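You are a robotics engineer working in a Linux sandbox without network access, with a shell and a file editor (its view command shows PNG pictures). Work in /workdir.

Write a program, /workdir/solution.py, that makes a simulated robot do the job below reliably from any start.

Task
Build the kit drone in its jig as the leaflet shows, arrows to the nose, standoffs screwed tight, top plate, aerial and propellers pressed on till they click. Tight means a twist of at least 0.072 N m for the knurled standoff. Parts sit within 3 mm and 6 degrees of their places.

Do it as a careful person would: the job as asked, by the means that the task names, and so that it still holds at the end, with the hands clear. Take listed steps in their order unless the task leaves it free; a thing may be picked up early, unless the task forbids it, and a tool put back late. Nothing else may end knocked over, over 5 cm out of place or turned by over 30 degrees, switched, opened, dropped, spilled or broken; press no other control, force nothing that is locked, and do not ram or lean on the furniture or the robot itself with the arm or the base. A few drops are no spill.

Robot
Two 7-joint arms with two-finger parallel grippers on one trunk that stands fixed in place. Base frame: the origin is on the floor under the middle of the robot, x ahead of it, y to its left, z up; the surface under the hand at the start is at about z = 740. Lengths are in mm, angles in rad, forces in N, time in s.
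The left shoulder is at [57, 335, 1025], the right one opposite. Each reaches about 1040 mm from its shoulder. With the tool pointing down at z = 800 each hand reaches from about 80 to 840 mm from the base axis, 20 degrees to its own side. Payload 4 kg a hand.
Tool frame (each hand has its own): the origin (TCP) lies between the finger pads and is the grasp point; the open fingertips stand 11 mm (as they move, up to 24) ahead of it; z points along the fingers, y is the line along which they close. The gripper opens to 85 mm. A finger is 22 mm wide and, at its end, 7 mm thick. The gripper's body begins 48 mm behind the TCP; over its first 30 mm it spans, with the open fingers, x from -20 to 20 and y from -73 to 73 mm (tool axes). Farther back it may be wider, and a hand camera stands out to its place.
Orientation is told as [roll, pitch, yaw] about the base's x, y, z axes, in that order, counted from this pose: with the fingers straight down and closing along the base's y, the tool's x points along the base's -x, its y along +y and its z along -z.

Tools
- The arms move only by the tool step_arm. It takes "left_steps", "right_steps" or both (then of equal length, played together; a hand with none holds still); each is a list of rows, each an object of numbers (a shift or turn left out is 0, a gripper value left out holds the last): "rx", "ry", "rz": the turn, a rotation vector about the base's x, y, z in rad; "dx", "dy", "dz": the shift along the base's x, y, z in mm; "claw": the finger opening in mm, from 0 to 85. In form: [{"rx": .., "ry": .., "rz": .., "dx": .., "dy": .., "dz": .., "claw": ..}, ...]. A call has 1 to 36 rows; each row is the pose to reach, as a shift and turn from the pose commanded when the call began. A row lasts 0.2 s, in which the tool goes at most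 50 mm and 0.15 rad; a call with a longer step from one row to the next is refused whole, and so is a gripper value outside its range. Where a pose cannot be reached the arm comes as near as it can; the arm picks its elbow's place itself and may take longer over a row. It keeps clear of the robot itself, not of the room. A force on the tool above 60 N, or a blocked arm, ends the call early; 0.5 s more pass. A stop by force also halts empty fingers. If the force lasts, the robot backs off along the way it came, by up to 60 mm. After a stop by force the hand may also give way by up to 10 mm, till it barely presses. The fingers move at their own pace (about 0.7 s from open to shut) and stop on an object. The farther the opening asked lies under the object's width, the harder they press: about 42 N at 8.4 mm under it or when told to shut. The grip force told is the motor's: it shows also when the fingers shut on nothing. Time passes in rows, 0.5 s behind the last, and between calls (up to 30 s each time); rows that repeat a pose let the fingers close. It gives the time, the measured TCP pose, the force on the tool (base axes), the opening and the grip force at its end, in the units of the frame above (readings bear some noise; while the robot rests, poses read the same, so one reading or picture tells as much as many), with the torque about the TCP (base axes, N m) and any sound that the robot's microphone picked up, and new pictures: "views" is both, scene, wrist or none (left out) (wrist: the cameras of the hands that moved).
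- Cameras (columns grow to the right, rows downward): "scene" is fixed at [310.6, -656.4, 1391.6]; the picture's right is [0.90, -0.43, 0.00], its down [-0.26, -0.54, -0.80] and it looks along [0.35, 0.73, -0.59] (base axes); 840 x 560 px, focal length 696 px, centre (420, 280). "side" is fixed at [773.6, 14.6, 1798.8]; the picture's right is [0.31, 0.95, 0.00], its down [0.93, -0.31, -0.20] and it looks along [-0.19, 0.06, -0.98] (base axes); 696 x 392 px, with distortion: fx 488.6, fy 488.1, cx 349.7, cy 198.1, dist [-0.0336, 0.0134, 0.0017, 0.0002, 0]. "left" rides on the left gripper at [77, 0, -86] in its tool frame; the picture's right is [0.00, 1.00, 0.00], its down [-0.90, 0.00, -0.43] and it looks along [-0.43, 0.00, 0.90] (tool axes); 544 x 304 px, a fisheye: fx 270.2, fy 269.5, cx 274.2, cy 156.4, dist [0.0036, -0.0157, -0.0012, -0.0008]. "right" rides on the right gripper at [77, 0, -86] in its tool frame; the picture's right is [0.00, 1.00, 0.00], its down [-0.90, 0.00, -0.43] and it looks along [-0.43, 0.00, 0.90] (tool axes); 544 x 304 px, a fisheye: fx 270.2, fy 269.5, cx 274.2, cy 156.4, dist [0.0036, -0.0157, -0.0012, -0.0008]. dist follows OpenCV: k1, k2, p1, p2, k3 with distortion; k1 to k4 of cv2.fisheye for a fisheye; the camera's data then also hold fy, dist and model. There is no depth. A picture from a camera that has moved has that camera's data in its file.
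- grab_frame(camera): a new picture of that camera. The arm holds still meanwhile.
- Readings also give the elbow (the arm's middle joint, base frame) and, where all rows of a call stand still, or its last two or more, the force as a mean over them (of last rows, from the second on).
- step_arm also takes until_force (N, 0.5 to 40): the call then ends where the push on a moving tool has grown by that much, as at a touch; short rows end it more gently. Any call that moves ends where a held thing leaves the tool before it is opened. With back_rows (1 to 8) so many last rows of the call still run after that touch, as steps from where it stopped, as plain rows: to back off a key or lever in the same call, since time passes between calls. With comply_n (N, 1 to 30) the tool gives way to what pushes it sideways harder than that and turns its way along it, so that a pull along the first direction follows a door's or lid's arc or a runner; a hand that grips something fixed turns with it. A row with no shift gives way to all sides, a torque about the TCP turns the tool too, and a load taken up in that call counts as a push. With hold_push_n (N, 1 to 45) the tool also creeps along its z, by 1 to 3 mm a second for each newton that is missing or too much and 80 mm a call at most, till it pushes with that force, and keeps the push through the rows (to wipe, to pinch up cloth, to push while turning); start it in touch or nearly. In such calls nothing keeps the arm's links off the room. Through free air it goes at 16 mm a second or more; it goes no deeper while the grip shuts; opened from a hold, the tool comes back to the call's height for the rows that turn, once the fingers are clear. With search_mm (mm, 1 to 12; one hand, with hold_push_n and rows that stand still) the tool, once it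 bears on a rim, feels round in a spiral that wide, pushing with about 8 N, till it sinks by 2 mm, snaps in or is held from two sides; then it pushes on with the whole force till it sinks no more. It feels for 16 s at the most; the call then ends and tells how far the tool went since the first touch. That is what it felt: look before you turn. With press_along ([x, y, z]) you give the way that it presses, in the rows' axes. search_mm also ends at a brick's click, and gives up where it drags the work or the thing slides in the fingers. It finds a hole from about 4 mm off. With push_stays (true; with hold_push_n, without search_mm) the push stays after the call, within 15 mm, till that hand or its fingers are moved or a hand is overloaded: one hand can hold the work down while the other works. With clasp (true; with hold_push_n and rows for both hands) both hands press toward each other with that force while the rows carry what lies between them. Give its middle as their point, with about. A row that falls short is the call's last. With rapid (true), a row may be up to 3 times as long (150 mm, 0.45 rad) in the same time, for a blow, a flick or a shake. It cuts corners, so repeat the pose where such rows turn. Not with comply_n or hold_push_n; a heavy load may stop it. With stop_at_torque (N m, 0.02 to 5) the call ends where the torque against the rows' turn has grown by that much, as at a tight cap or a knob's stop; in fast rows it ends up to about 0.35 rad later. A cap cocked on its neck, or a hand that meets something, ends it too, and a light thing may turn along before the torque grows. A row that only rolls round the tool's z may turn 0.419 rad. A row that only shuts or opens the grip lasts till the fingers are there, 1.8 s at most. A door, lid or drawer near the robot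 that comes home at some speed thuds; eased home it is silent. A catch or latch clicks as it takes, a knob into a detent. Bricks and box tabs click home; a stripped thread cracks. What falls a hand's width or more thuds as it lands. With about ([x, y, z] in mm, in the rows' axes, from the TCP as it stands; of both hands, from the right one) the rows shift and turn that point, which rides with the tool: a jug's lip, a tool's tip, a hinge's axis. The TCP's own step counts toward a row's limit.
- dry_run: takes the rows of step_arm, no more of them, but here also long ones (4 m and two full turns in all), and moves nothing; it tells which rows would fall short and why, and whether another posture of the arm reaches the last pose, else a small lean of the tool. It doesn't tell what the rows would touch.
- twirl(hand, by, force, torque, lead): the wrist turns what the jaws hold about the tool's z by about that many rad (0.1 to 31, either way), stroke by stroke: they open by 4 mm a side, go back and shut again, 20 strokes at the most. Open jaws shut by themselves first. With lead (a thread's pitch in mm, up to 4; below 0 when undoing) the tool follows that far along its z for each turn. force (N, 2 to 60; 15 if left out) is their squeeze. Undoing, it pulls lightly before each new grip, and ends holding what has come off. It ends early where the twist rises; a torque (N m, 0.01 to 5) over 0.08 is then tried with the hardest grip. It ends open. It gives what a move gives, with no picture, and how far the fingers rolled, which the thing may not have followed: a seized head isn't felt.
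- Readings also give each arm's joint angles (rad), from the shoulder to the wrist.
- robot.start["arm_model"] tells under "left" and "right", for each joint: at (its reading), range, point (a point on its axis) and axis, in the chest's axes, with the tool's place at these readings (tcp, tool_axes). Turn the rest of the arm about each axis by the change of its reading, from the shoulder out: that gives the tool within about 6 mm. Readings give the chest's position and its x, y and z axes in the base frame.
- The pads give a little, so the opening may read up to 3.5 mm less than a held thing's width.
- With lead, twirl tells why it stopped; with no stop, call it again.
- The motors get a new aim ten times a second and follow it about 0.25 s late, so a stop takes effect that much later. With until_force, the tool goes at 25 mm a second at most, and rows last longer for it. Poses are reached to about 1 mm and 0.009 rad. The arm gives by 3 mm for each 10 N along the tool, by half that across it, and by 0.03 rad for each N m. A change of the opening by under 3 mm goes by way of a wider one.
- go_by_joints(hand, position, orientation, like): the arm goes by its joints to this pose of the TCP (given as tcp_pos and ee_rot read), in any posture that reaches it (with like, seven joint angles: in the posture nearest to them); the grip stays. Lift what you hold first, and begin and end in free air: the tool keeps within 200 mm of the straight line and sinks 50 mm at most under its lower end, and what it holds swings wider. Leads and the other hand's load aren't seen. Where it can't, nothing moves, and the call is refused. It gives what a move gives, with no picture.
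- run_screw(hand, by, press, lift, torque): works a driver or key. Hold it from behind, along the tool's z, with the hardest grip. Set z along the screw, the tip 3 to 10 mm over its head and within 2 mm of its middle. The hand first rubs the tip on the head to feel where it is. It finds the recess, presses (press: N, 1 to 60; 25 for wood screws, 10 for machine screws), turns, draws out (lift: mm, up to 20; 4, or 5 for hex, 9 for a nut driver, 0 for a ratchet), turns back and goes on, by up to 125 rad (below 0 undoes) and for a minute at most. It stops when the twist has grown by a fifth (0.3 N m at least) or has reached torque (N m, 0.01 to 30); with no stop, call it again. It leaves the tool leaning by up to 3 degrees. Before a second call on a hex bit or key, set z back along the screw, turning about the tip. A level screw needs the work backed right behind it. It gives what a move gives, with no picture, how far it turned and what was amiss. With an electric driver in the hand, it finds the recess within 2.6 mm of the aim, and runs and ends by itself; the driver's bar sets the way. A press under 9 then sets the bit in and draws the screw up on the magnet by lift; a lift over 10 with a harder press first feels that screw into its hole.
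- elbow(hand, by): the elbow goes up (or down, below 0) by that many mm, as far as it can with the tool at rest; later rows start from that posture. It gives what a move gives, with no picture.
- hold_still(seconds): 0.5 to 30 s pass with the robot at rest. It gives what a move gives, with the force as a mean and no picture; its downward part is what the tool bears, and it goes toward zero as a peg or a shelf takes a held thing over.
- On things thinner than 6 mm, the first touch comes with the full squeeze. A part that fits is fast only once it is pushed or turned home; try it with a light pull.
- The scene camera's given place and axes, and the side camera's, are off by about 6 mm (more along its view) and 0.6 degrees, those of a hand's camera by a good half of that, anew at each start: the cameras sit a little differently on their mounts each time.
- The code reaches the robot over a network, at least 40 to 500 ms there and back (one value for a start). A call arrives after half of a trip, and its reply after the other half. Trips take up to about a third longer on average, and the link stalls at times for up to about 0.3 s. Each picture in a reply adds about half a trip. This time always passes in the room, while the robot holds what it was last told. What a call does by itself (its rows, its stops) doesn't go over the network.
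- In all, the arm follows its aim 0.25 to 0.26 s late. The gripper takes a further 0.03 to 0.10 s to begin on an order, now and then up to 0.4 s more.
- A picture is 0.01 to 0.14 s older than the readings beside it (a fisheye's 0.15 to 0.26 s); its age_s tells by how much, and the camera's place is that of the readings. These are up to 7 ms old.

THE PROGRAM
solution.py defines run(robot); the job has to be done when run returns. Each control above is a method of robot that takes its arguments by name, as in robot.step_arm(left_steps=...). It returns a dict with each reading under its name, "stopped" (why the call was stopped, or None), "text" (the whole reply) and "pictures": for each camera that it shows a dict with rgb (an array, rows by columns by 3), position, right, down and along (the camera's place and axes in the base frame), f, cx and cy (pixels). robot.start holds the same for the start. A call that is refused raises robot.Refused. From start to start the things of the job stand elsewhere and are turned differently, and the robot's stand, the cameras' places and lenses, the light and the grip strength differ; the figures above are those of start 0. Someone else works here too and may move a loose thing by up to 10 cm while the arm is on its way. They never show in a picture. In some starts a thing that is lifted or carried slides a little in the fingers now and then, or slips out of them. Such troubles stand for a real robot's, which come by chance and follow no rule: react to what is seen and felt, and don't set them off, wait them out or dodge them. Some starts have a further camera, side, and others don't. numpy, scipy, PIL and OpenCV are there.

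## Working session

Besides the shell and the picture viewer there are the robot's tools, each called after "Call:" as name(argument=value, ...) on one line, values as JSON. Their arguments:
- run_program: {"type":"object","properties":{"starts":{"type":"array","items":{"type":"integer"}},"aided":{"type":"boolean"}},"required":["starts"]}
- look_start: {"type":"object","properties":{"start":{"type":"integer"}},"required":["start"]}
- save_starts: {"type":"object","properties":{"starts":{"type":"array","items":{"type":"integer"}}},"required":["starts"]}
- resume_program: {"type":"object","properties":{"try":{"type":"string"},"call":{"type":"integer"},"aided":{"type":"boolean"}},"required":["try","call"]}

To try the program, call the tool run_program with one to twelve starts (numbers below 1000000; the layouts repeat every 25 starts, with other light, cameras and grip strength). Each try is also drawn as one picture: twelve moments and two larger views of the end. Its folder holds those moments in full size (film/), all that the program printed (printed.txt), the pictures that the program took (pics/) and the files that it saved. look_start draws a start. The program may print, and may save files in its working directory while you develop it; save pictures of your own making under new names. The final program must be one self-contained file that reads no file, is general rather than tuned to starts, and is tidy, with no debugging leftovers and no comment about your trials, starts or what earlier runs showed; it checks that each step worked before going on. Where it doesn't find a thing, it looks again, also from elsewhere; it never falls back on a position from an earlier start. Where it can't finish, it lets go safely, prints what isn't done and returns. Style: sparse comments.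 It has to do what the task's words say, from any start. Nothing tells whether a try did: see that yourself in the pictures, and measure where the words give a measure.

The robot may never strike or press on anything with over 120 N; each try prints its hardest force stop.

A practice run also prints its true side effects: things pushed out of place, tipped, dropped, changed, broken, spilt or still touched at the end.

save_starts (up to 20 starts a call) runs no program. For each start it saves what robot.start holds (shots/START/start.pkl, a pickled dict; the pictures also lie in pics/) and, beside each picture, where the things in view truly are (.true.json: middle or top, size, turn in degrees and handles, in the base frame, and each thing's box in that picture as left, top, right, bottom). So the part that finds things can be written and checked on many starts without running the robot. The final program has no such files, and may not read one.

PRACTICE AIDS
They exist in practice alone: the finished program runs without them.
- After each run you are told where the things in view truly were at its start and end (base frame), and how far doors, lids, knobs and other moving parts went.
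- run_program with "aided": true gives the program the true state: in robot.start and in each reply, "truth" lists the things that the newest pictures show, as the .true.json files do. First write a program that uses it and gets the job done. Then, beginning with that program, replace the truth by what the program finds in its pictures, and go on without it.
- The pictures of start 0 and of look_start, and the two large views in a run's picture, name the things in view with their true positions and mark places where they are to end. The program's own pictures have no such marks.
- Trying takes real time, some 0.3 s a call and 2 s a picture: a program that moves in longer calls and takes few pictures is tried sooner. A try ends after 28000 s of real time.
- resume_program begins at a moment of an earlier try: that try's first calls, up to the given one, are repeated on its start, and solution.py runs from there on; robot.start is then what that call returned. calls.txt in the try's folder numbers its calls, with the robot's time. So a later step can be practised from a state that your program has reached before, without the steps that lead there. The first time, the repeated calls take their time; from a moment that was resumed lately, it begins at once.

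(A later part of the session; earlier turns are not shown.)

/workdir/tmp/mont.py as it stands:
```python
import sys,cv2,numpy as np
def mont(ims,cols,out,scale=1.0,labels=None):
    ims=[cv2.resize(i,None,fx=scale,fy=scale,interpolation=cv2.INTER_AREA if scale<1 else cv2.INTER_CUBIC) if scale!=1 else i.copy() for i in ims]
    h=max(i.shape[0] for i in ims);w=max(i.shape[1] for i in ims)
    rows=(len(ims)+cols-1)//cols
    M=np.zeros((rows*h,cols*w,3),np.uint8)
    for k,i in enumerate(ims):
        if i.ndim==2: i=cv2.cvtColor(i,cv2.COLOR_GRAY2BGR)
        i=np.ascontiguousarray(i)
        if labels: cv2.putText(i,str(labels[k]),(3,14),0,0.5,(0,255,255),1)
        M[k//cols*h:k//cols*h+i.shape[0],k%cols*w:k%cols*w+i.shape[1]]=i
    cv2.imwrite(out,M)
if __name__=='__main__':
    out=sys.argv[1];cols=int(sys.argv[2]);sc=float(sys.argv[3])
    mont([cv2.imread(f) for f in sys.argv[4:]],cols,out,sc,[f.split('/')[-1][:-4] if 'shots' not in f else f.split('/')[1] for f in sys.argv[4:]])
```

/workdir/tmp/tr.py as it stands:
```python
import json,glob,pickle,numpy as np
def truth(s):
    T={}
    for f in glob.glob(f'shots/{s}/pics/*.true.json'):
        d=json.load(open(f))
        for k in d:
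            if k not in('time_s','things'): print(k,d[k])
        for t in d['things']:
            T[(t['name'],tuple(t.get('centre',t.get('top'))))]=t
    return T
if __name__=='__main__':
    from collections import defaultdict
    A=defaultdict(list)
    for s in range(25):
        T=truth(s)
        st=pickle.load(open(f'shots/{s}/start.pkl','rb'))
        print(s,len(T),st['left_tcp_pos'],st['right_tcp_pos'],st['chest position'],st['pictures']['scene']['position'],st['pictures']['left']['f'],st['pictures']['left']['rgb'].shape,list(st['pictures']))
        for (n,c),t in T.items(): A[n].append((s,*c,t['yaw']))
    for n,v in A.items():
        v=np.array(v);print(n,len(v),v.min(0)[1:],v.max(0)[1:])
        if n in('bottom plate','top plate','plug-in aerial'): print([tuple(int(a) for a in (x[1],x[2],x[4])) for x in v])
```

View /workdir/tmp/a.png

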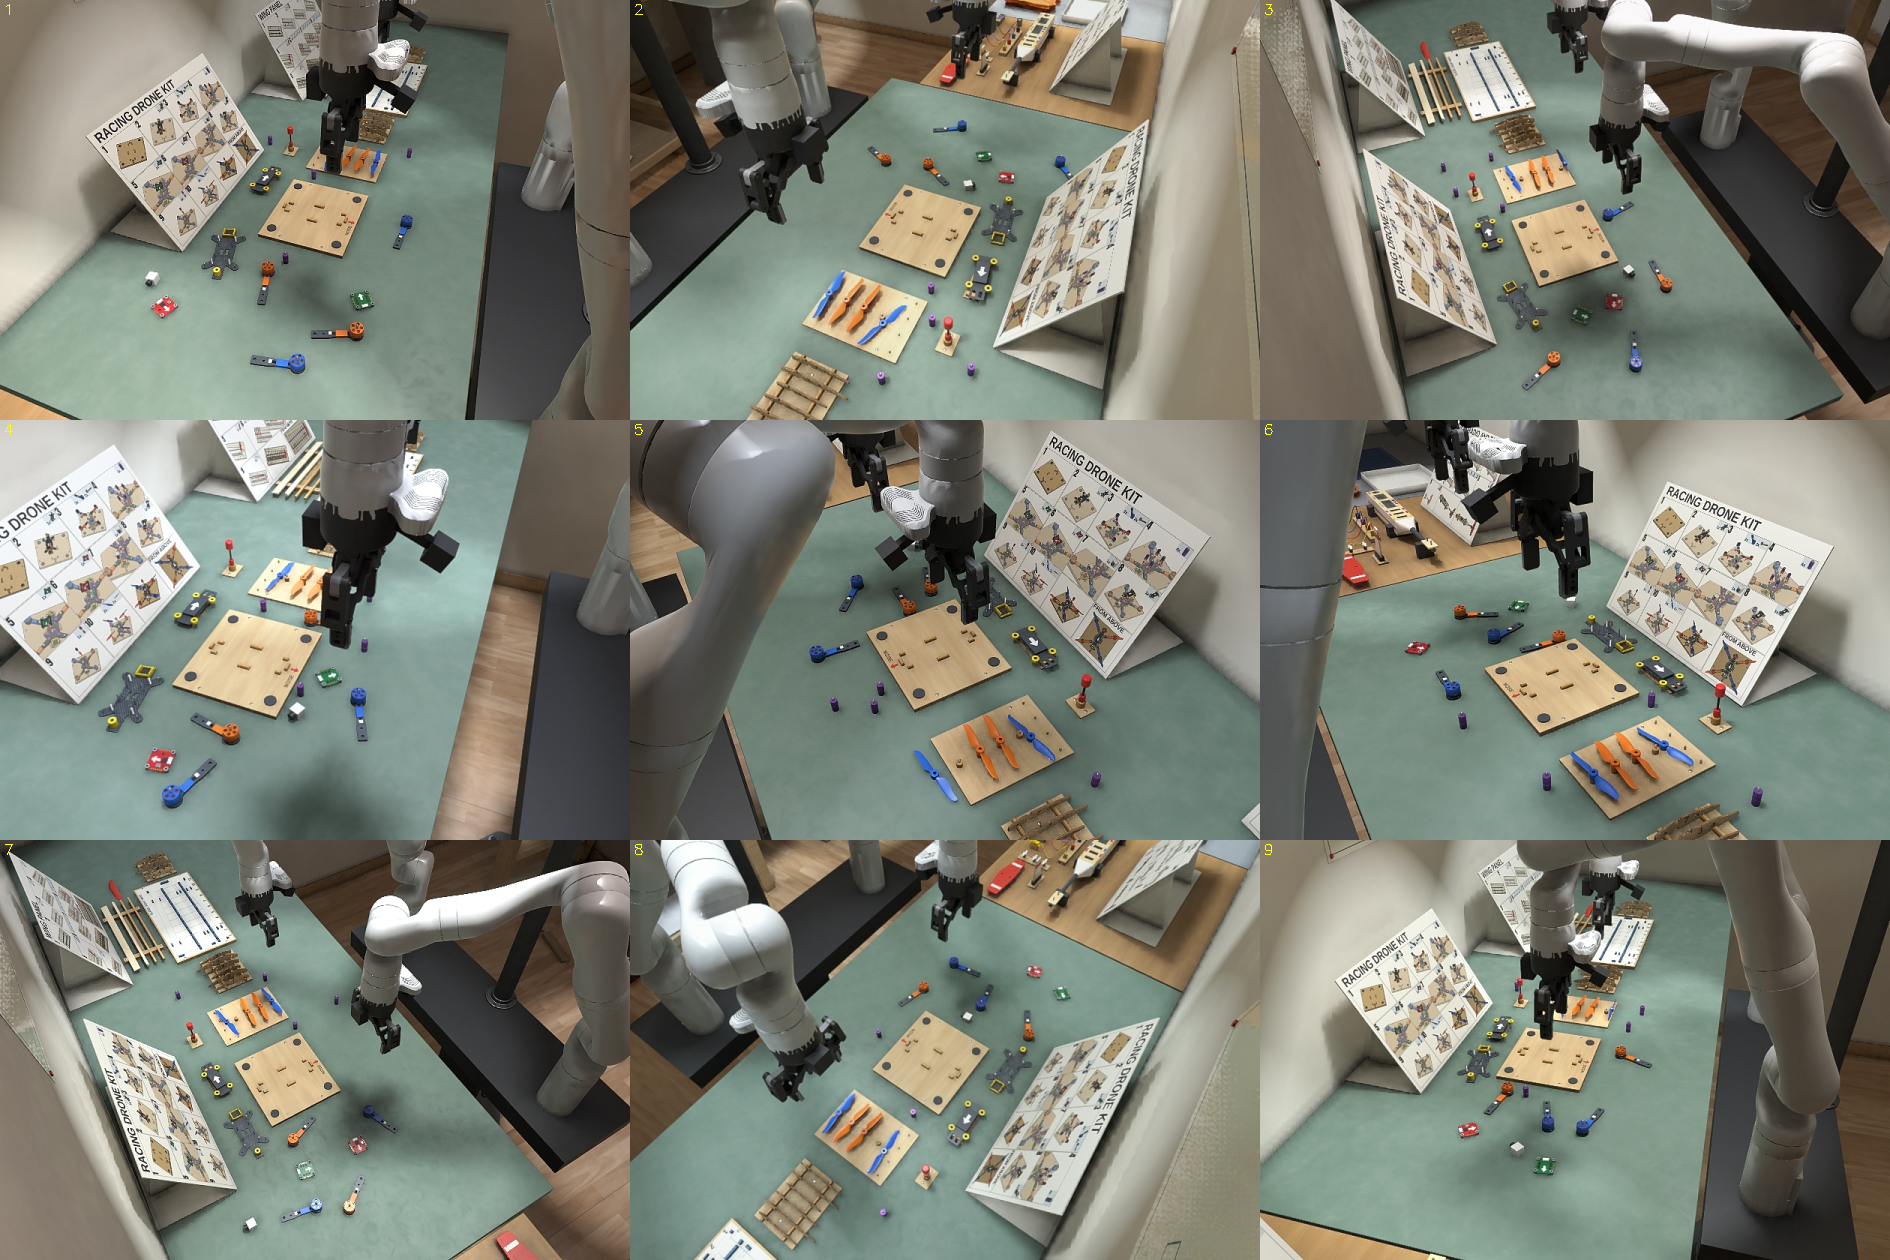

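```bash
cd /workdir; python3 tmp/mont.py tmp/a.png 3 0.75 shots/{10,11,12,13,14,15,16,17,18}/pics/000_scene.png;python3 tmp/mont.py tmp/b.png 3 0.75 shots/{19,20,21,22,23,24}/pics/000_scene.png; python3 - <<'E'
import sys; sys.path.insert(0,'tmp')
from tr import *
for s in range(25):
    T=truth(s)
    a=[c for (n,c) in T if 'aerial' in n][0]
    print(s,a[:2],[(c[0]-a[0],c[1]-a[1],c[2],t['yaw'],t['tilt']) for (n,c),t in T.items() if 'prop' in n],[(c[0]-a[0],c[1]-a[1],c[2]) for (n,c),t in T.items() if 'stand' in n and c[2]>757], [(n,t['tilt']) for (n,c),t in T.items() if t['tilt']])
E
```

```text
0 (771.0, -165.0) [(-206.0, -5.0, 761.0, -90.0, 0), (-244.0, -5.0, 761.0, -90.0, 0)] [] []
1 (721.0, -315.0) [(-206.0, -5.0, 761.0, -90.0, 0), (-244.0, -5.0, 761.0, -90.0, 0)] [] []
2 (721.0, -215.0) [(-206.0, -5.0, 761.0, -90.0, 0), (-244.0, -5.0, 761.0, -90.0, 0)] [] []
3 (771.0, -365.0) [(-206.0, -5.0, 761.0, -90.0, 0), (-260.0, -17.0, 753.0, -85.0, 90)] [] [('push-on propeller', 90)]
4 (821.0, -215.0) [(-206.0, -5.0, 761.0, -90.0, 0), (-244.0, -5.0, 761.0, -90.0, 0)] [] []
5 (721.0, -265.0) [(-206.0, -5.0, 761.0, -90.0, 0), (-286.0, 0.0, 745.0, -79.0, 180)] [] [('push-on propeller', 180)]
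6 (721.0, -165.0) [(-206.0, -5.0, 761.0, -90.0, 0), (-244.0, -5.0, 761.0, -90.0, 0)] [] []
7 (771.0, -315.0) [(-206.0, -5.0, 761.0, -90.0, 0), (-244.0, -5.0, 761.0, -90.0, 0)] [] []
8 (771.0, -315.0) [(-206.0, -5.0, 761.0, -90.0, 0), (-244.0, -5.0, 761.0, -90.0, 0)] [] []
9 (721.0, -215.0) [(-206.0, -5.0, 761.0, -90.0, 0), (-257.0, -17.0, 754.0, -89.0, 97)] [] [('push-on propeller', 97)]
10 (771.0, -365.0) [(-206.0, -5.0, 761.0, -90.0, 0), (-305.0, 6.0, 745.0, -91.0, 180)] [] [('push-on propeller', 180)]
11 (721.0, -215.0) [(-206.0, -5.0, 761.0, -90.0, 0), (-244.0, -5.0, 761.0, -90.0, 0)] [] []
12 (721.0, -215.0) [(-206.0, -5.0, 761.0, -90.0, 0), (-244.0, -5.0, 761.0, -90.0, 0)] [] []
13 (721.0, -265.0) [(-206.0, -5.0, 761.0, -90.0, 0), (-282.0, -15.0, 745.0, -68.0, 178)] [] [('push-on propeller', 178)]
14 (721.0, -215.0) [(-206.0, -5.0, 761.0, -90.0, 0), (-244.0, -5.0, 761.0, -90.0, 0)] [(-98.0, -23.0, 762.0)] []
15 (721.0, -365.0) [(-206.0, -5.0, 761.0, -90.0, 0), (-244.0, -5.0, 761.0, -90.0, 0)] [(-84.0, 2.0, 762.0)] []
16 (771.0, -315.0) [(-206.0, -5.0, 761.0, -90.0, 0), (-274.0, -10.0, 745.0, -86.0, 0)] [] []
17 (771.0, -365.0) [(-206.0, -5.0, 761.0, -90.0, 0), (-244.0, -5.0, 761.0, -90.0, 0)] [] []
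18 (771.0, -265.0) [(-206.0, -5.0, 761.0, -90.0, 0), (-244.0, -5.0, 761.0, -90.0, 0)] [] []
19 (721.0, -165.0) [(-205.0, -5.0, 761.0, -88.0, 0), (-244.0, -5.0, 761.0, -90.0, 0)] [] []
20 (771.0, -215.0) [(-206.0, -5.0, 761.0, -90.0, 0), (-244.0, -5.0, 761.0, -90.0, 0)] [] []
21 (721.0, -265.0) [(-206.0, -5.0, 761.0, -90.0, 0), (-244.0, -5.0, 761.0, -90.0, 0)] [] []
22 (771.0, -165.0) [(-206.0, -5.0, 761.0, -90.0, 0), (-244.0, -5.0, 761.0, -90.0, 0)] [] []
23 (721.0, -165.0) [(-206.0, -5.0, 761.0, -90.0, 0), (-273.0, -10.0, 745.0, -67.0, 176)] [] [('push-on propeller', 176)]
24 (771.0, -165.0) [(-206.0, -5.0, 761.0, -90.0, 0), (-244.0, -5.0, 761.0, -90.0, 0)] [(-99.0, -31.0, 762.0)] []
```

View /workdir/tmp/a.png

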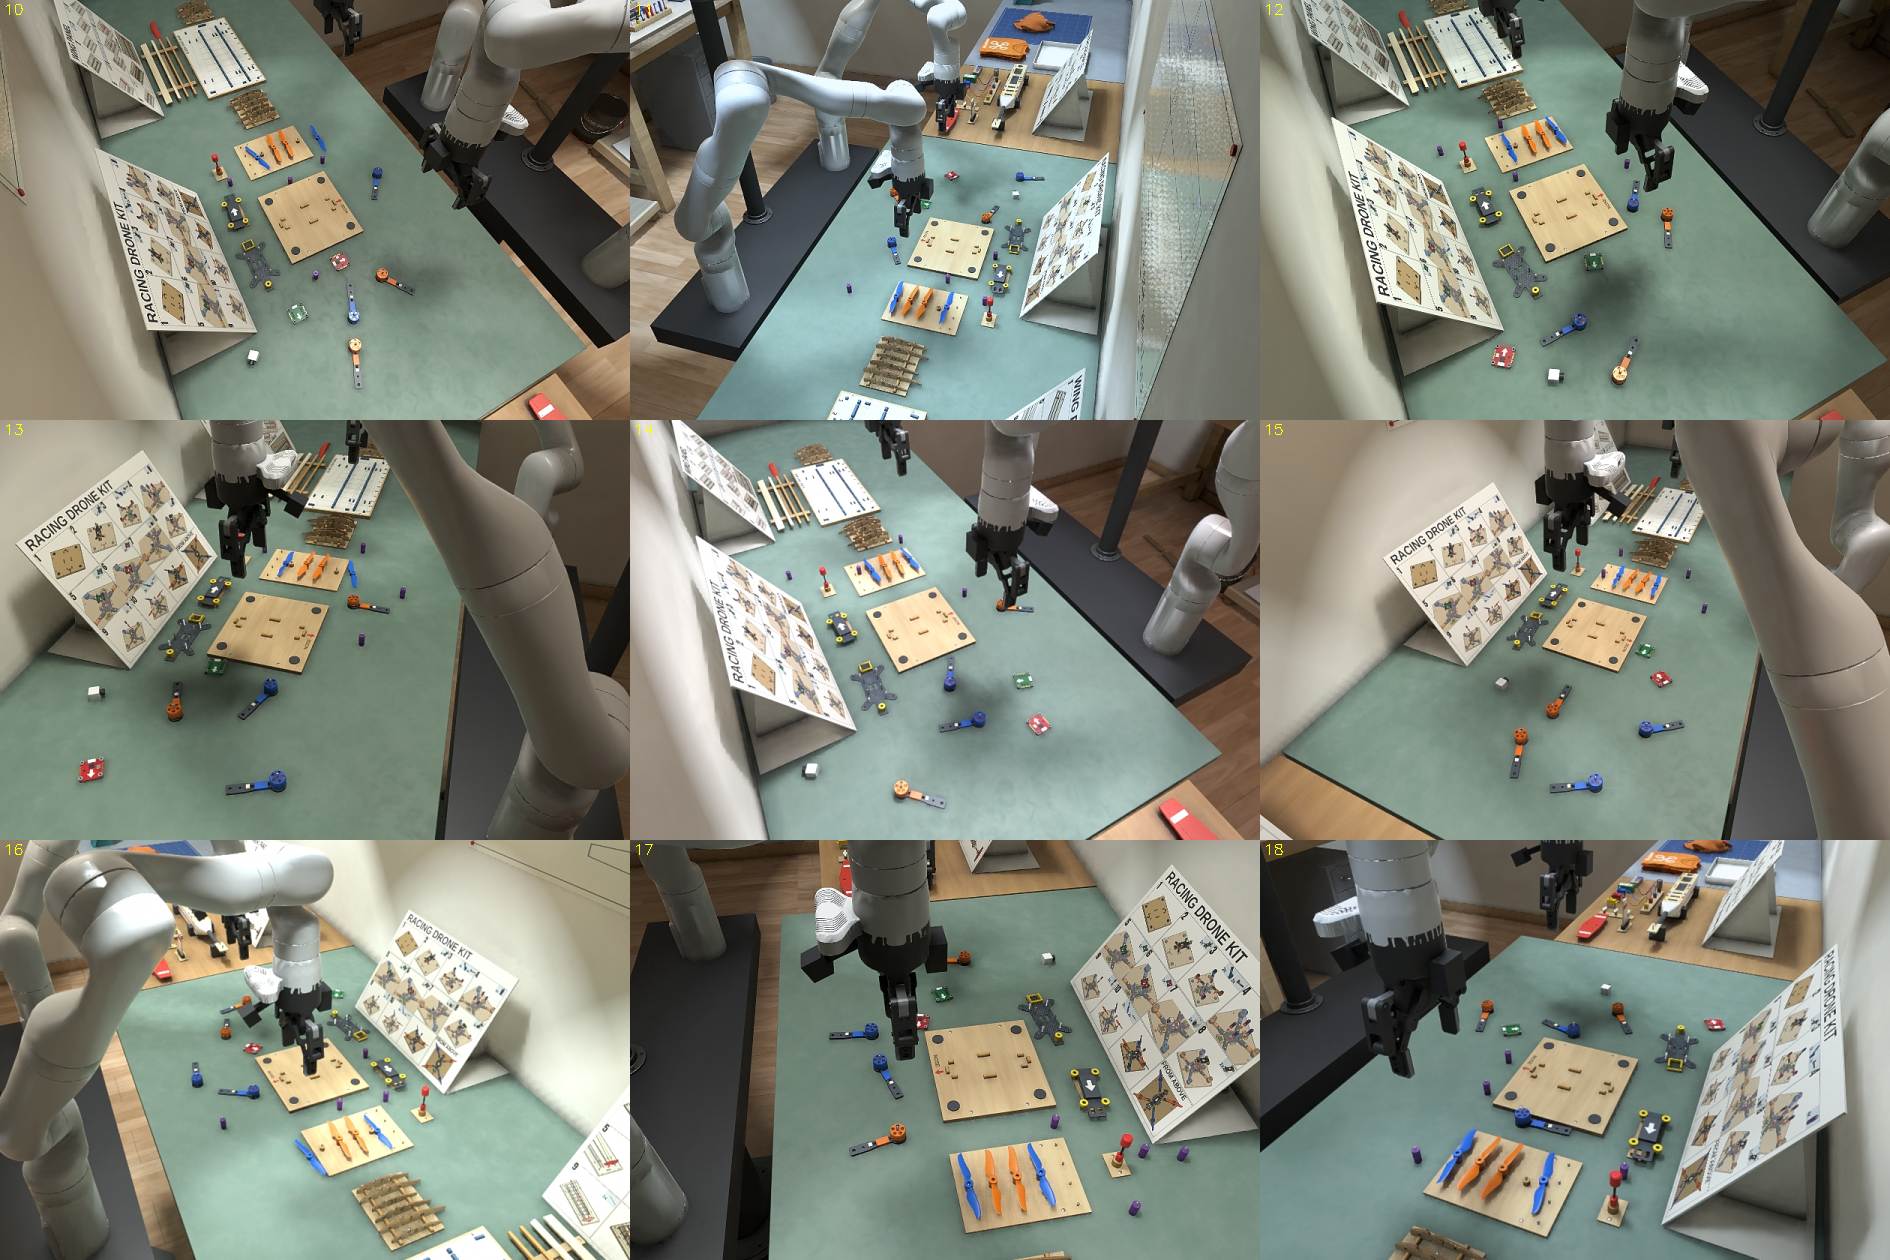

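View /workdir/tmp/b.png

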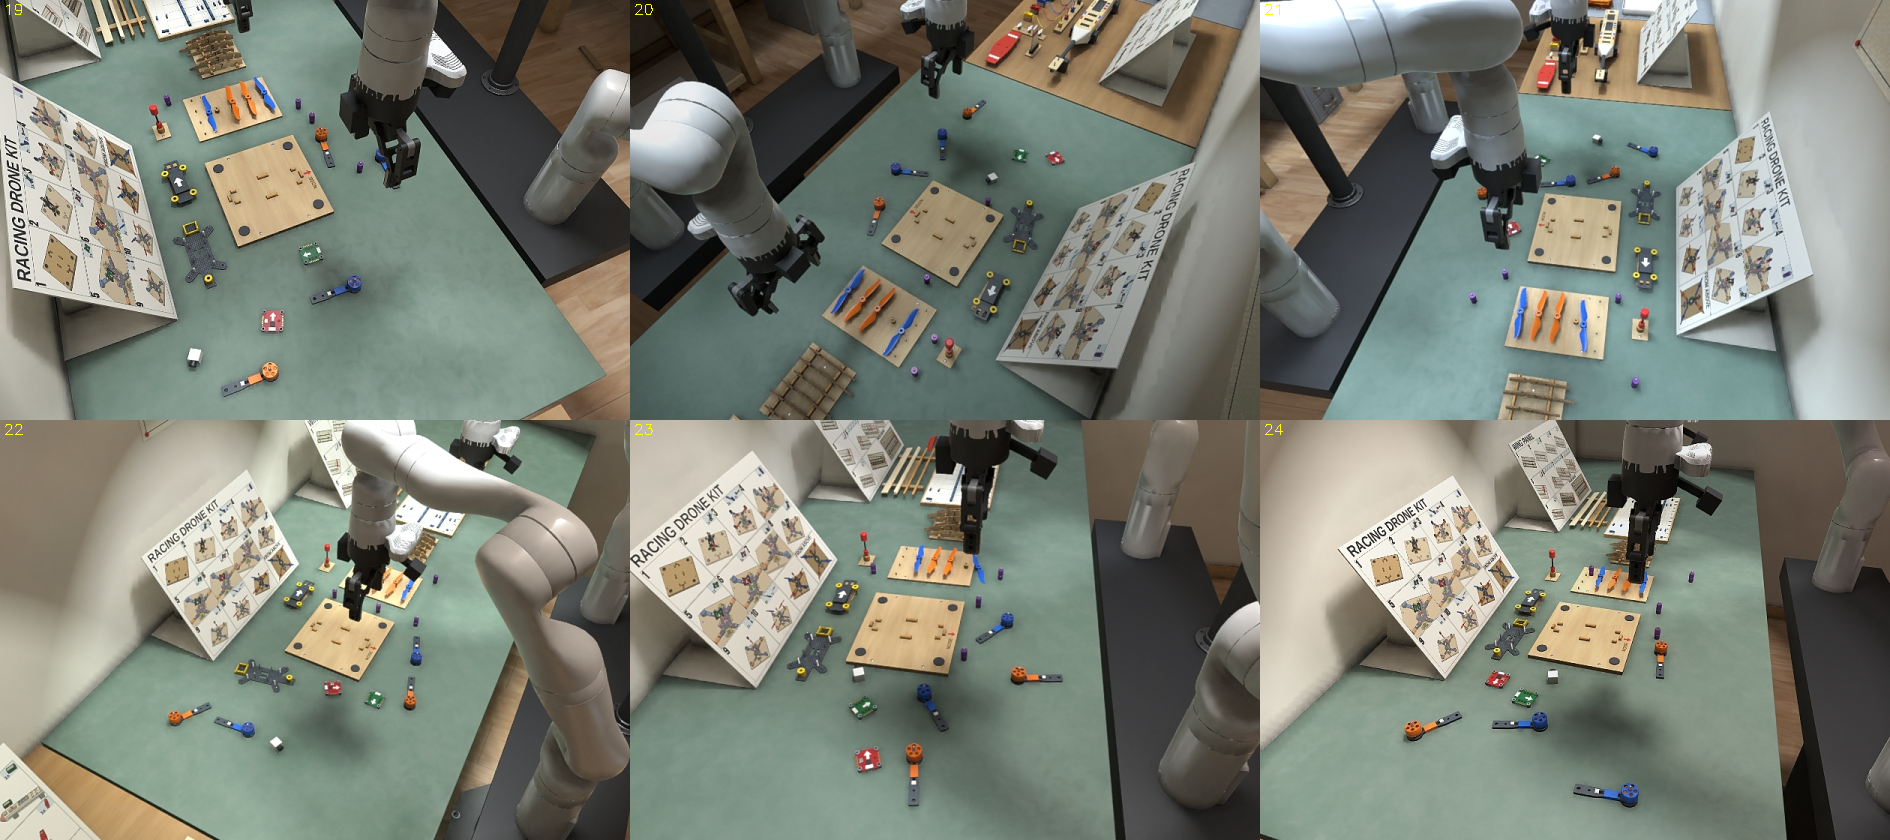

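```bash
cd /workdir; python3 - <<'E'
import pickle,numpy as np
s=pickle.load(open('shots/0/start.pkl','rb'))
def ray(p,u,v): 
    d=p['along']+p['right']*(u-p['cx'])/p['f']+p['down']*(v-p['cy'])/p['f']; return p['position'],d
def hit(p,u,v,z):
    o,d=ray(p,u,v); return o+d*(z-o[2])/d[2]
p=s['pictures']['scene']
a=hit(p,588,333,740);b=hit(p,448,198,740);print(a,b)
for (u,v),y in(((714,141),a[1]),((531,44),b[1])):
    o,d=ray(p,u,v);print(o+d*(y-o[1])/d[1])
for u,v in((317,294),(357,362),(461,329),(299,286),(350,381),(483,338)): print(hit(p,u,v,748))
E
mkdir -p dev; cat > dev/base.py <<'E'
import numpy as np, time, pickle, os
from scipy.spatial.transform import Rotation as Rot
R0=np.diag([-1.,1,-1])
def rpy(r,p,y): return Rot.from_euler('xyz',[r,p,y]).as_matrix()@R0
class Bot:
    def __init__(s,robot):
        s.r=robot; s.s=robot.start; s.log=[]
    def pos(s,h): return np.array(s.s[h+'_tcp_pos'])
    def rot(s,h): return rpy(*s.s[h+'_ee_rot'])
    def move(s,h,p,R=None,claw=None,step=40,**k):
        d=np.array(p,float)-s.pos(h)
        w=np.zeros(3) if R is None else Rot.from_matrix(R@s.rot(h).T).as_rotvec()
        n=int(max(1,np.ceil(np.linalg.norm(d)/step),np.ceil(np.linalg.norm(w)/0.14)))
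        rows=[dict(zip(('dx','dy','dz','rx','ry','rz'),map(float,np.r_[d,w]*i/n))) for i in range(1,n+1)]
        if claw is not None:
            for r in rows: r['claw']=claw
        s.s=s.r.step_arm(**{h+'_steps':rows},**k)
        if s.s['stopped']: print('stopped',s.s['stopped'])
        return s.s
    def pic(s,h,tag=''):
        s.s=s.r.hold_still(seconds=0.5)
        g=s.r.grab_frame(camera=h)
        p=dict(g['pictures'][h]); p['tag']=tag;p['hand']=h
        if h in('left','right'): p['tcp']=s.pos(h);p['R']=s.rot(h)
        p['truth']=g.get('truth'); p['state']={k:v for k,v in s.s.items() if k!='pictures'}
        s.log.append(p); return g
    def look(s,h,tgt,dist,yaw=0,pitch=0,tag=''):
        R=Rot.from_euler('z',yaw).as_matrix()@rpy(0,pitch,0)
        c=np.array(tgt,float)-R@np.array([-.43,0,.903])*dist
        p=c-R@np.array([77,0,-86.])
        s.move(h,p,R); print(tag,np.round(s.pos(h)-p,1),np.round(Rot.from_matrix(s.rot(h)@R.T).as_rotvec(),4),p.round())
        return s.pic(h,tag)
    def save(s): pickle.dump(s.log,open('log.pkl','wb'))
E
cat dev/base.py > solution.py; cat >> solution.py <<'E'
def run(robot):
    print(os.getcwd(),os.listdir('.'),os.cpu_count(),[a for a in dir(robot) if a[0]!='_'])
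    print(robot.start.get('truth'))
    b=Bot(robot)
    b.move('right',[400,-400,1000])
    print(b.s['text'])
    J=[590,50,748]
    for yaw,pitch,d in((0,0.4,300),(0,0,220),(0,0.4,200),(-.8,0,220),(-1.57,0,220),(.8,0,220),(1.57,0,220),(0,0,160)):
        g=b.look('left',J,d,yaw,pitch,'jig')
    print(g['text'],list(g))
    for y in(230,130,30,-70):
        for x,z in((950,860),(900,800)):
            b.look('left',[x,y,z],180,0,-0.45,'leaf')
    b.save()
E
```

```text
[851.47656082 -80.06477985 740.        ] [848.37154288 348.02925765 740.        ]
[1000.592789    -80.06477985 1006.65072258]
[1001.98175212  348.02925765 1005.36419753]
[529.31988543 163.16999886 748.        ]
[529.43800298  -2.19948619 748.        ]
[687.43374473  -2.39386224 748.        ]
[510.87416708 194.26208818 748.        ]
[508.15249865 -31.70516209 748.        ]
[706.02652937 -32.65371561 748.        ]
```

```bash
cd /workdir; cat dev/base.py > solution.py; cat >> solution.py <<'E'
def run(robot):
    print(os.getcwd(),os.listdir('.'),os.cpu_count(),[a for a in dir(robot) if a[0]!='_'])
    print(str(robot.start.get('truth'))[:600])
    b=Bot(robot)
    b.move('right',[400,-400,1000])
    print(b.s['text'])
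    J=[608,80,748]
    t0=time.time()
    for yaw,pitch,d in((0,0.4,300),(0,0,220),(0,0.4,200),(-.8,0,220),(-1.57,0,220),(.8,0,220),(1.57,0,220),(0,0,160)):
        g=b.look('left',J,d,yaw,pitch,'jig'); print(b.s['left_joint angles'],time.time()-t0)
    print(g['text'],list(g))
    b.move('left',[650,200,950])
    for k,y in enumerate((290,185,80,-25)):
        for t in(50,137,225)[::1 if k%2 else -1]:
            b.look('left',[850+.5*t,y,740+.866*t-10],150,0,-0.6,'leaf')
    b.move('left',[650,200,950],R0)
    b.save()
E
```

```text
(no output)
```

Call:
run_program(starts=[0], aided=true)

```text
start 0: the program ran to its end; ended at 77 s after 63 calls; force stops 0; side effects: none; picture: runs/003_start0/film.png
truly, at the start (base frame, mm): bottom plate middle [782.0, 226.0, 751.0], turned 4.0 degrees; motor arm middle [525.0, 272.0, 756.0], turned -100.0 degrees; motor arm middle [454.0, 158.0, 756.0], turned -103.0 degrees; motor arm middle [624.0, 299.0, 756.0], turned 152.0 degrees; motor arm middle [720.0, 422.0, 756.0], turned 74.0 degrees; motor board middle [603.0, 207.0, 744.0], turned 59.0 degrees; flight controller middle [337.0, 306.0, 744.0], turned 11.0 degrees; flight camera middle [665.0, 219.0, 749.0], turned 116.0 degrees; knurled standoff middle [710.0, -337.0, 756.0], turned -71.0 degrees; knurled standoff middle [709.0, -63.0, 756.0], turned -155.0 degrees; knurled standoff middle [456.0, -140.0, 756.0], turned 129.0 degrees; knurled standoff middle [818.0, -128.0, 756.0], turned -158.0 degrees; top plate middle [776.0, -20.0, 756.0], turned 0.0 degrees; plug-in aerial middle [771.0, -165.0, 784.0], turned -90.0 degrees; push-on propeller middle [565.0, -170.0, 761.0], turned -90.0 degrees; push-on propeller middle [527.0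, -170.0, 761.0], turned -90.0 degrees
truly, at the end (base frame, mm): bottom plate middle [782.0, 226.0, 751.0], turned 4.0 degrees; motor arm middle [525.0, 272.0, 756.0], turned -100.0 degrees; motor arm middle [454.0, 158.0, 756.0], turned -103.0 degrees; motor arm middle [624.0, 299.0, 756.0], turned 152.0 degrees; motor arm middle [720.0, 422.0, 756.0], turned 74.0 degrees; motor board middle [603.0, 207.0, 744.0], turned 59.0 degrees; flight controller middle [337.0, 306.0, 744.0], turned 11.0 degrees; flight camera middle [665.0, 219.0, 749.0], turned 116.0 degrees; knurled standoff middle [710.0, -337.0, 756.0], turned -71.0 degrees; knurled standoff middle [709.0, -63.0, 756.0], turned -155.0 degrees; knurled standoff middle [456.0, -140.0, 756.0], turned 129.0 degrees; knurled standoff middle [818.0, -128.0, 756.0], turned -158.0 degrees; top plate middle [776.0, -20.0, 756.0], turned 0.0 degrees; plug-in aerial middle [771.0, -165.0, 784.0], turned -90.0 degrees; push-on propeller middle [565.0, -170.0, 761.0], turned -90.0 degrees; push-on propeller middle [527.0, -170.0, 761.0], turned -90.0 degrees
ft_opening: 85.3
left_gripper_force: 0.1
left_joint angles: [-0.503, 0.656, -0.988, 1.403, 0.546, 1.37, 2.648]
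left_elbow: [278.0, 458.8, 1362.1]
right_tcp_pos: [400.9, -400.7, 1000.7]
right_ee_rot: [0.003, -0.002, 0.003]
right_contact_force: [-0.4, 0.2, -0.5]
right_torque: [-0.06, -0.01, -0.02]
right_opening: 85.2
right_gripper_force: 0.0
right_joint angles: [-1.031, 0.286, -1.026, 1.829, 0.26, 1.173, 3.067]
right_elbow: [111.9, -430.8, 1428.9]
right joints allow a turn about the tool's z of: [6.283, -1.047]
chest position: [0.1, 0.1, 1024.7]
chest axes: [[1.0, 0.0, 0.0], [0.0, 1.0, 0.0], [0.0, 0.0, 1.0]]
jig [-13.7  29.8   8.1] [-0.0019 -0.058   0.0007] [632.  80. 939.]
[0.279, 1.189, -0.393, 0.236, 0.229, 2.053, 2.726] 2.8111932277679443
jig [ 1.8 -0.5 -0.1] [ 0.003 -0.005  0.   ] [590.  80. 861.]
[0.162, 0.901, -0.59, 1.206, 0.497, 1.173, 2.381] 4.6701555252075195
jig [-3.8 -0.1  2.7] [-0.0018 -0.044   0.0027] [637.  80. 839.]
[0.318, 1.377, -0.536, 0.157, 0.379, 1.957, 2.709] 6.557528972625732
jig [1.1 1.  0.4] [ 0.0014  0.0014 -0.001 ] [596.  93. 861.]
[0.026, 0.991, -0.885, 1.199, 0.744, 1.272, 3.061] 8.527121305465698
jig [-6.6 -2.  -0.3] [0.0017 0.0015 0.515 ] [608.  98. 861.]
[-0.066, 1.438, -1.785, 1.183, 1.527, 1.82, 3.061] 10.475041151046753
jig [-1.4  0.6  0.3] [0.0007 0.0035 0.001 ] [596.  67. 861.]
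[-0.023, 1.354, -1.628, 1.152, 1.393, 1.712, 1.194] 13.107640027999878
jig [-0.6 -0.6 -0.6] [ 0.    -0.002  0.004] [608.  62. 861.]
[0.002, 1.337, -1.573, 1.089, 1.363, 1.679, 0.469] 14.988255739212036
jig [-0.4 -0.9  0.2] [-0.002 -0.002 -0.002] [616.  80. 806.]
[-0.042, 1.454, -1.623, 1.141, 1.487, 1.665, 2.033] 17.712339401245117
taken ['stopped', 'text', 'taken', 'truth', 'pictures']
leaf [-2.   1.4 -4.7] [-0.    -0.006 -0.005] [945. 290. 973.]
leaf [ 0.3  2.  -0.8] [0.0025 0.002  0.0037] [901. 290. 897.]
leaf [1.2 1.3 0.8] [0.0025 0.002  0.0037] [857. 290. 821.]
leaf [-2.3 -0.3  2.4] [-0.0033 -0.004  -0.0043] [857. 185. 821.]
leaf [-0.5 -0.5  2.4] [ 0.     0.006 -0.005] [901. 185. 897.]
leaf [-12.8  -0.9 -22.3] [0.0017 0.     0.0051] [945. 185. 973.]
leaf [-13.3  93.5 -19.9] [-0.0033 -0.009   0.0047] [945.  80. 973.]
leaf [ 2.3 -1.   0.4] [ 0.0033 -0.001  -0.0027] [901.  80. 897.]
leaf [-1.7 -0.3  0.3] [ 0.0033 -0.006  -0.0027] [857.  80. 821.]
leaf [ 0.6 -1.8 -2.1] [0.0016 0.003  0.0041] [857. -25. 821.]
leaf [-26.3   1.  -40.8] [-0.0057 -0.007   0.003 ] [901. -25. 897.]
leaf [ -69.1    1.7 -114.2] [-0.0057 -0.009   0.003 ] [945. -25. 973.]
```

```bash
cd /workdir/runs/003_start0; ls . pics film; head -c 1500 printed.txt; head -20 calls.txt; cd /workdir; python3 - <<'E'
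import pickle,sys,cv2
sys.path.insert(0,'tmp');from mont import mont
L=pickle.load(open('runs/003_start0/log.pkl','rb'))
mont([p['rgb'][...,::-1] for p in L[:8]],2,'tmp/a.png',1.5)
mont([p['rgb'][...,::-1] for p in L[8:14]],2,'tmp/b.png',1.8)
mont([p['rgb'][...,::-1] for p in L[14:]],2,'tmp/c.png',1.8)
E
```

```text
.:
calls.txt
film
film.png
log.pkl
pics
printed.txt
solution.py

film:
00_0s.png
01_5s.png
02_12s.png
03_24s.png
04_32s.png
05_41s.png
06_47s.png
07_53s.png
08_59s.png
09_70s.png
10_77s.png
11_77s.png

pics:
000_left.json
000_left.png
000_right.json
000_right.png
000_scene.json
000_scene.png
000_side.json
000_side.png
005_left.json
005_left.png
008_left.json
008_left.png
012_left.json
012_left.png
015_left.json
015_left.png
019_left.json
019_left.png
023_left.json
023_left.png
026_left.json
026_left.png
030_left.json
030_left.png
035_left.json
035_left.png
038_left.json
038_left.png
042_left.json
042_left.png
045_left.json
045_left.png
049_left.json
049_left.png
052_left.json
052_left.png
056_left.json
056_left.png
059_left.json
059_left.png
063_left.json
063_left.png
066_left.json
066_left.png
070_left.json
070_left.png
073_left.json
073_left.png
/workdir/runs/003_start0 ['.link', 'solution.py', 'printed.txt', 'pics'] 2 ['Refused', 'start']
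[{'name': 'bottom plate', 'centre': [782.0, 226.0, 751.0], 'size': [80.0, 146.0, 22.0], 'yaw': 4.0, 'tilt': 0, 'foot_top_z': [740.0, 762.0]}, {'name': 'motor arm', 'centre': [525.0, 272.0, 756.0], 'size': [96.0, 26.0, 33.0], 'yaw': -100.0, 'tilt': 0, 'foot_top_z': [740.0, 773.0]}, {'name': 'motor arm', 'centre': [454.0, 158.0, 756.0], 'size': [96.0, 26.0, 33.0], 'yaw': -103.0, 'tilt': 0, 'foot_top_z': [740.0, 773.0]}, {'name': 'motor arm', 'centre': [624.0, 299.0, 756.0], 'size': [96.0, 26.0, 33.0], 'yaw': 152.0, 'tilt': 0, 'foot_top_z': [740.0, 773.0]}, {'name': 'motor arm', 'centre': [720.0,
t: 2.3
left_tcp_pos: [546.5, 307.7, 992.6]
left_ee_rot: [0.0, 0.0, 0.0]
left_contact_force: [0.7, 0.5, 0.5]
left_torque: [0.01, -0.01, -0.02]
left_opening: 85.3
left_gripper_force: 0.1
left_joint angles: [-0.503, 0.656, -0.988, 1.403, 0.546, 1.37, 2.648]
left_elbow: [278.0, 458.8, 1362.1]
right_tcp_pos: [400.9, -400.7, 1000.7]
right_ee_rot: [0.003, -0.002, 0.003]
right_contact_force: [-0.4, 0.2, -0.5]
right_torque: [-0.06, -0.01, -0.02]
right_opening: 85.2
right_gripper_force: 0.0
right_joint angles: [-1.031, 0.286, -1.026, 1.829, 0.26, 1.173, 3.067]
right_elbow: [111.9, -430.8, 1428.9]
right joints allow a turn about the tool's z of: [6.283, -1.047]
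chest position: [0.1, 0.1, 1024.7]
chest axes: [[1.0, 0.0, 0.0], [0.0, 1.0, 0.0], [0.0, 0.0, 1.0]]
jig [-13.7  29.8   8.1] [-0.0019 -0.058   0.01 2.3 s step_arm
2 5.3 s step_arm
3 6.5 s hold_still
4 6.7 s grab_frame
5 8.7 s step_arm
6 10.1 s hold_still
7 10.2 s grab_frame
8 12.1 s step_arm
9 13.3 s hold_still
10 13.5 s grab_frame
11 15.8 s step_arm
12 16.9 s hold_still
13 17.1 s grab_frame
14 19.1 s step_arm
15 20.3 s hold_still
16 20.5 s grab_frame
17 24.2 s step_arm
18 25.4 s hold_still
19 25.6 s grab_frame
20 27.6 s step_arm
```

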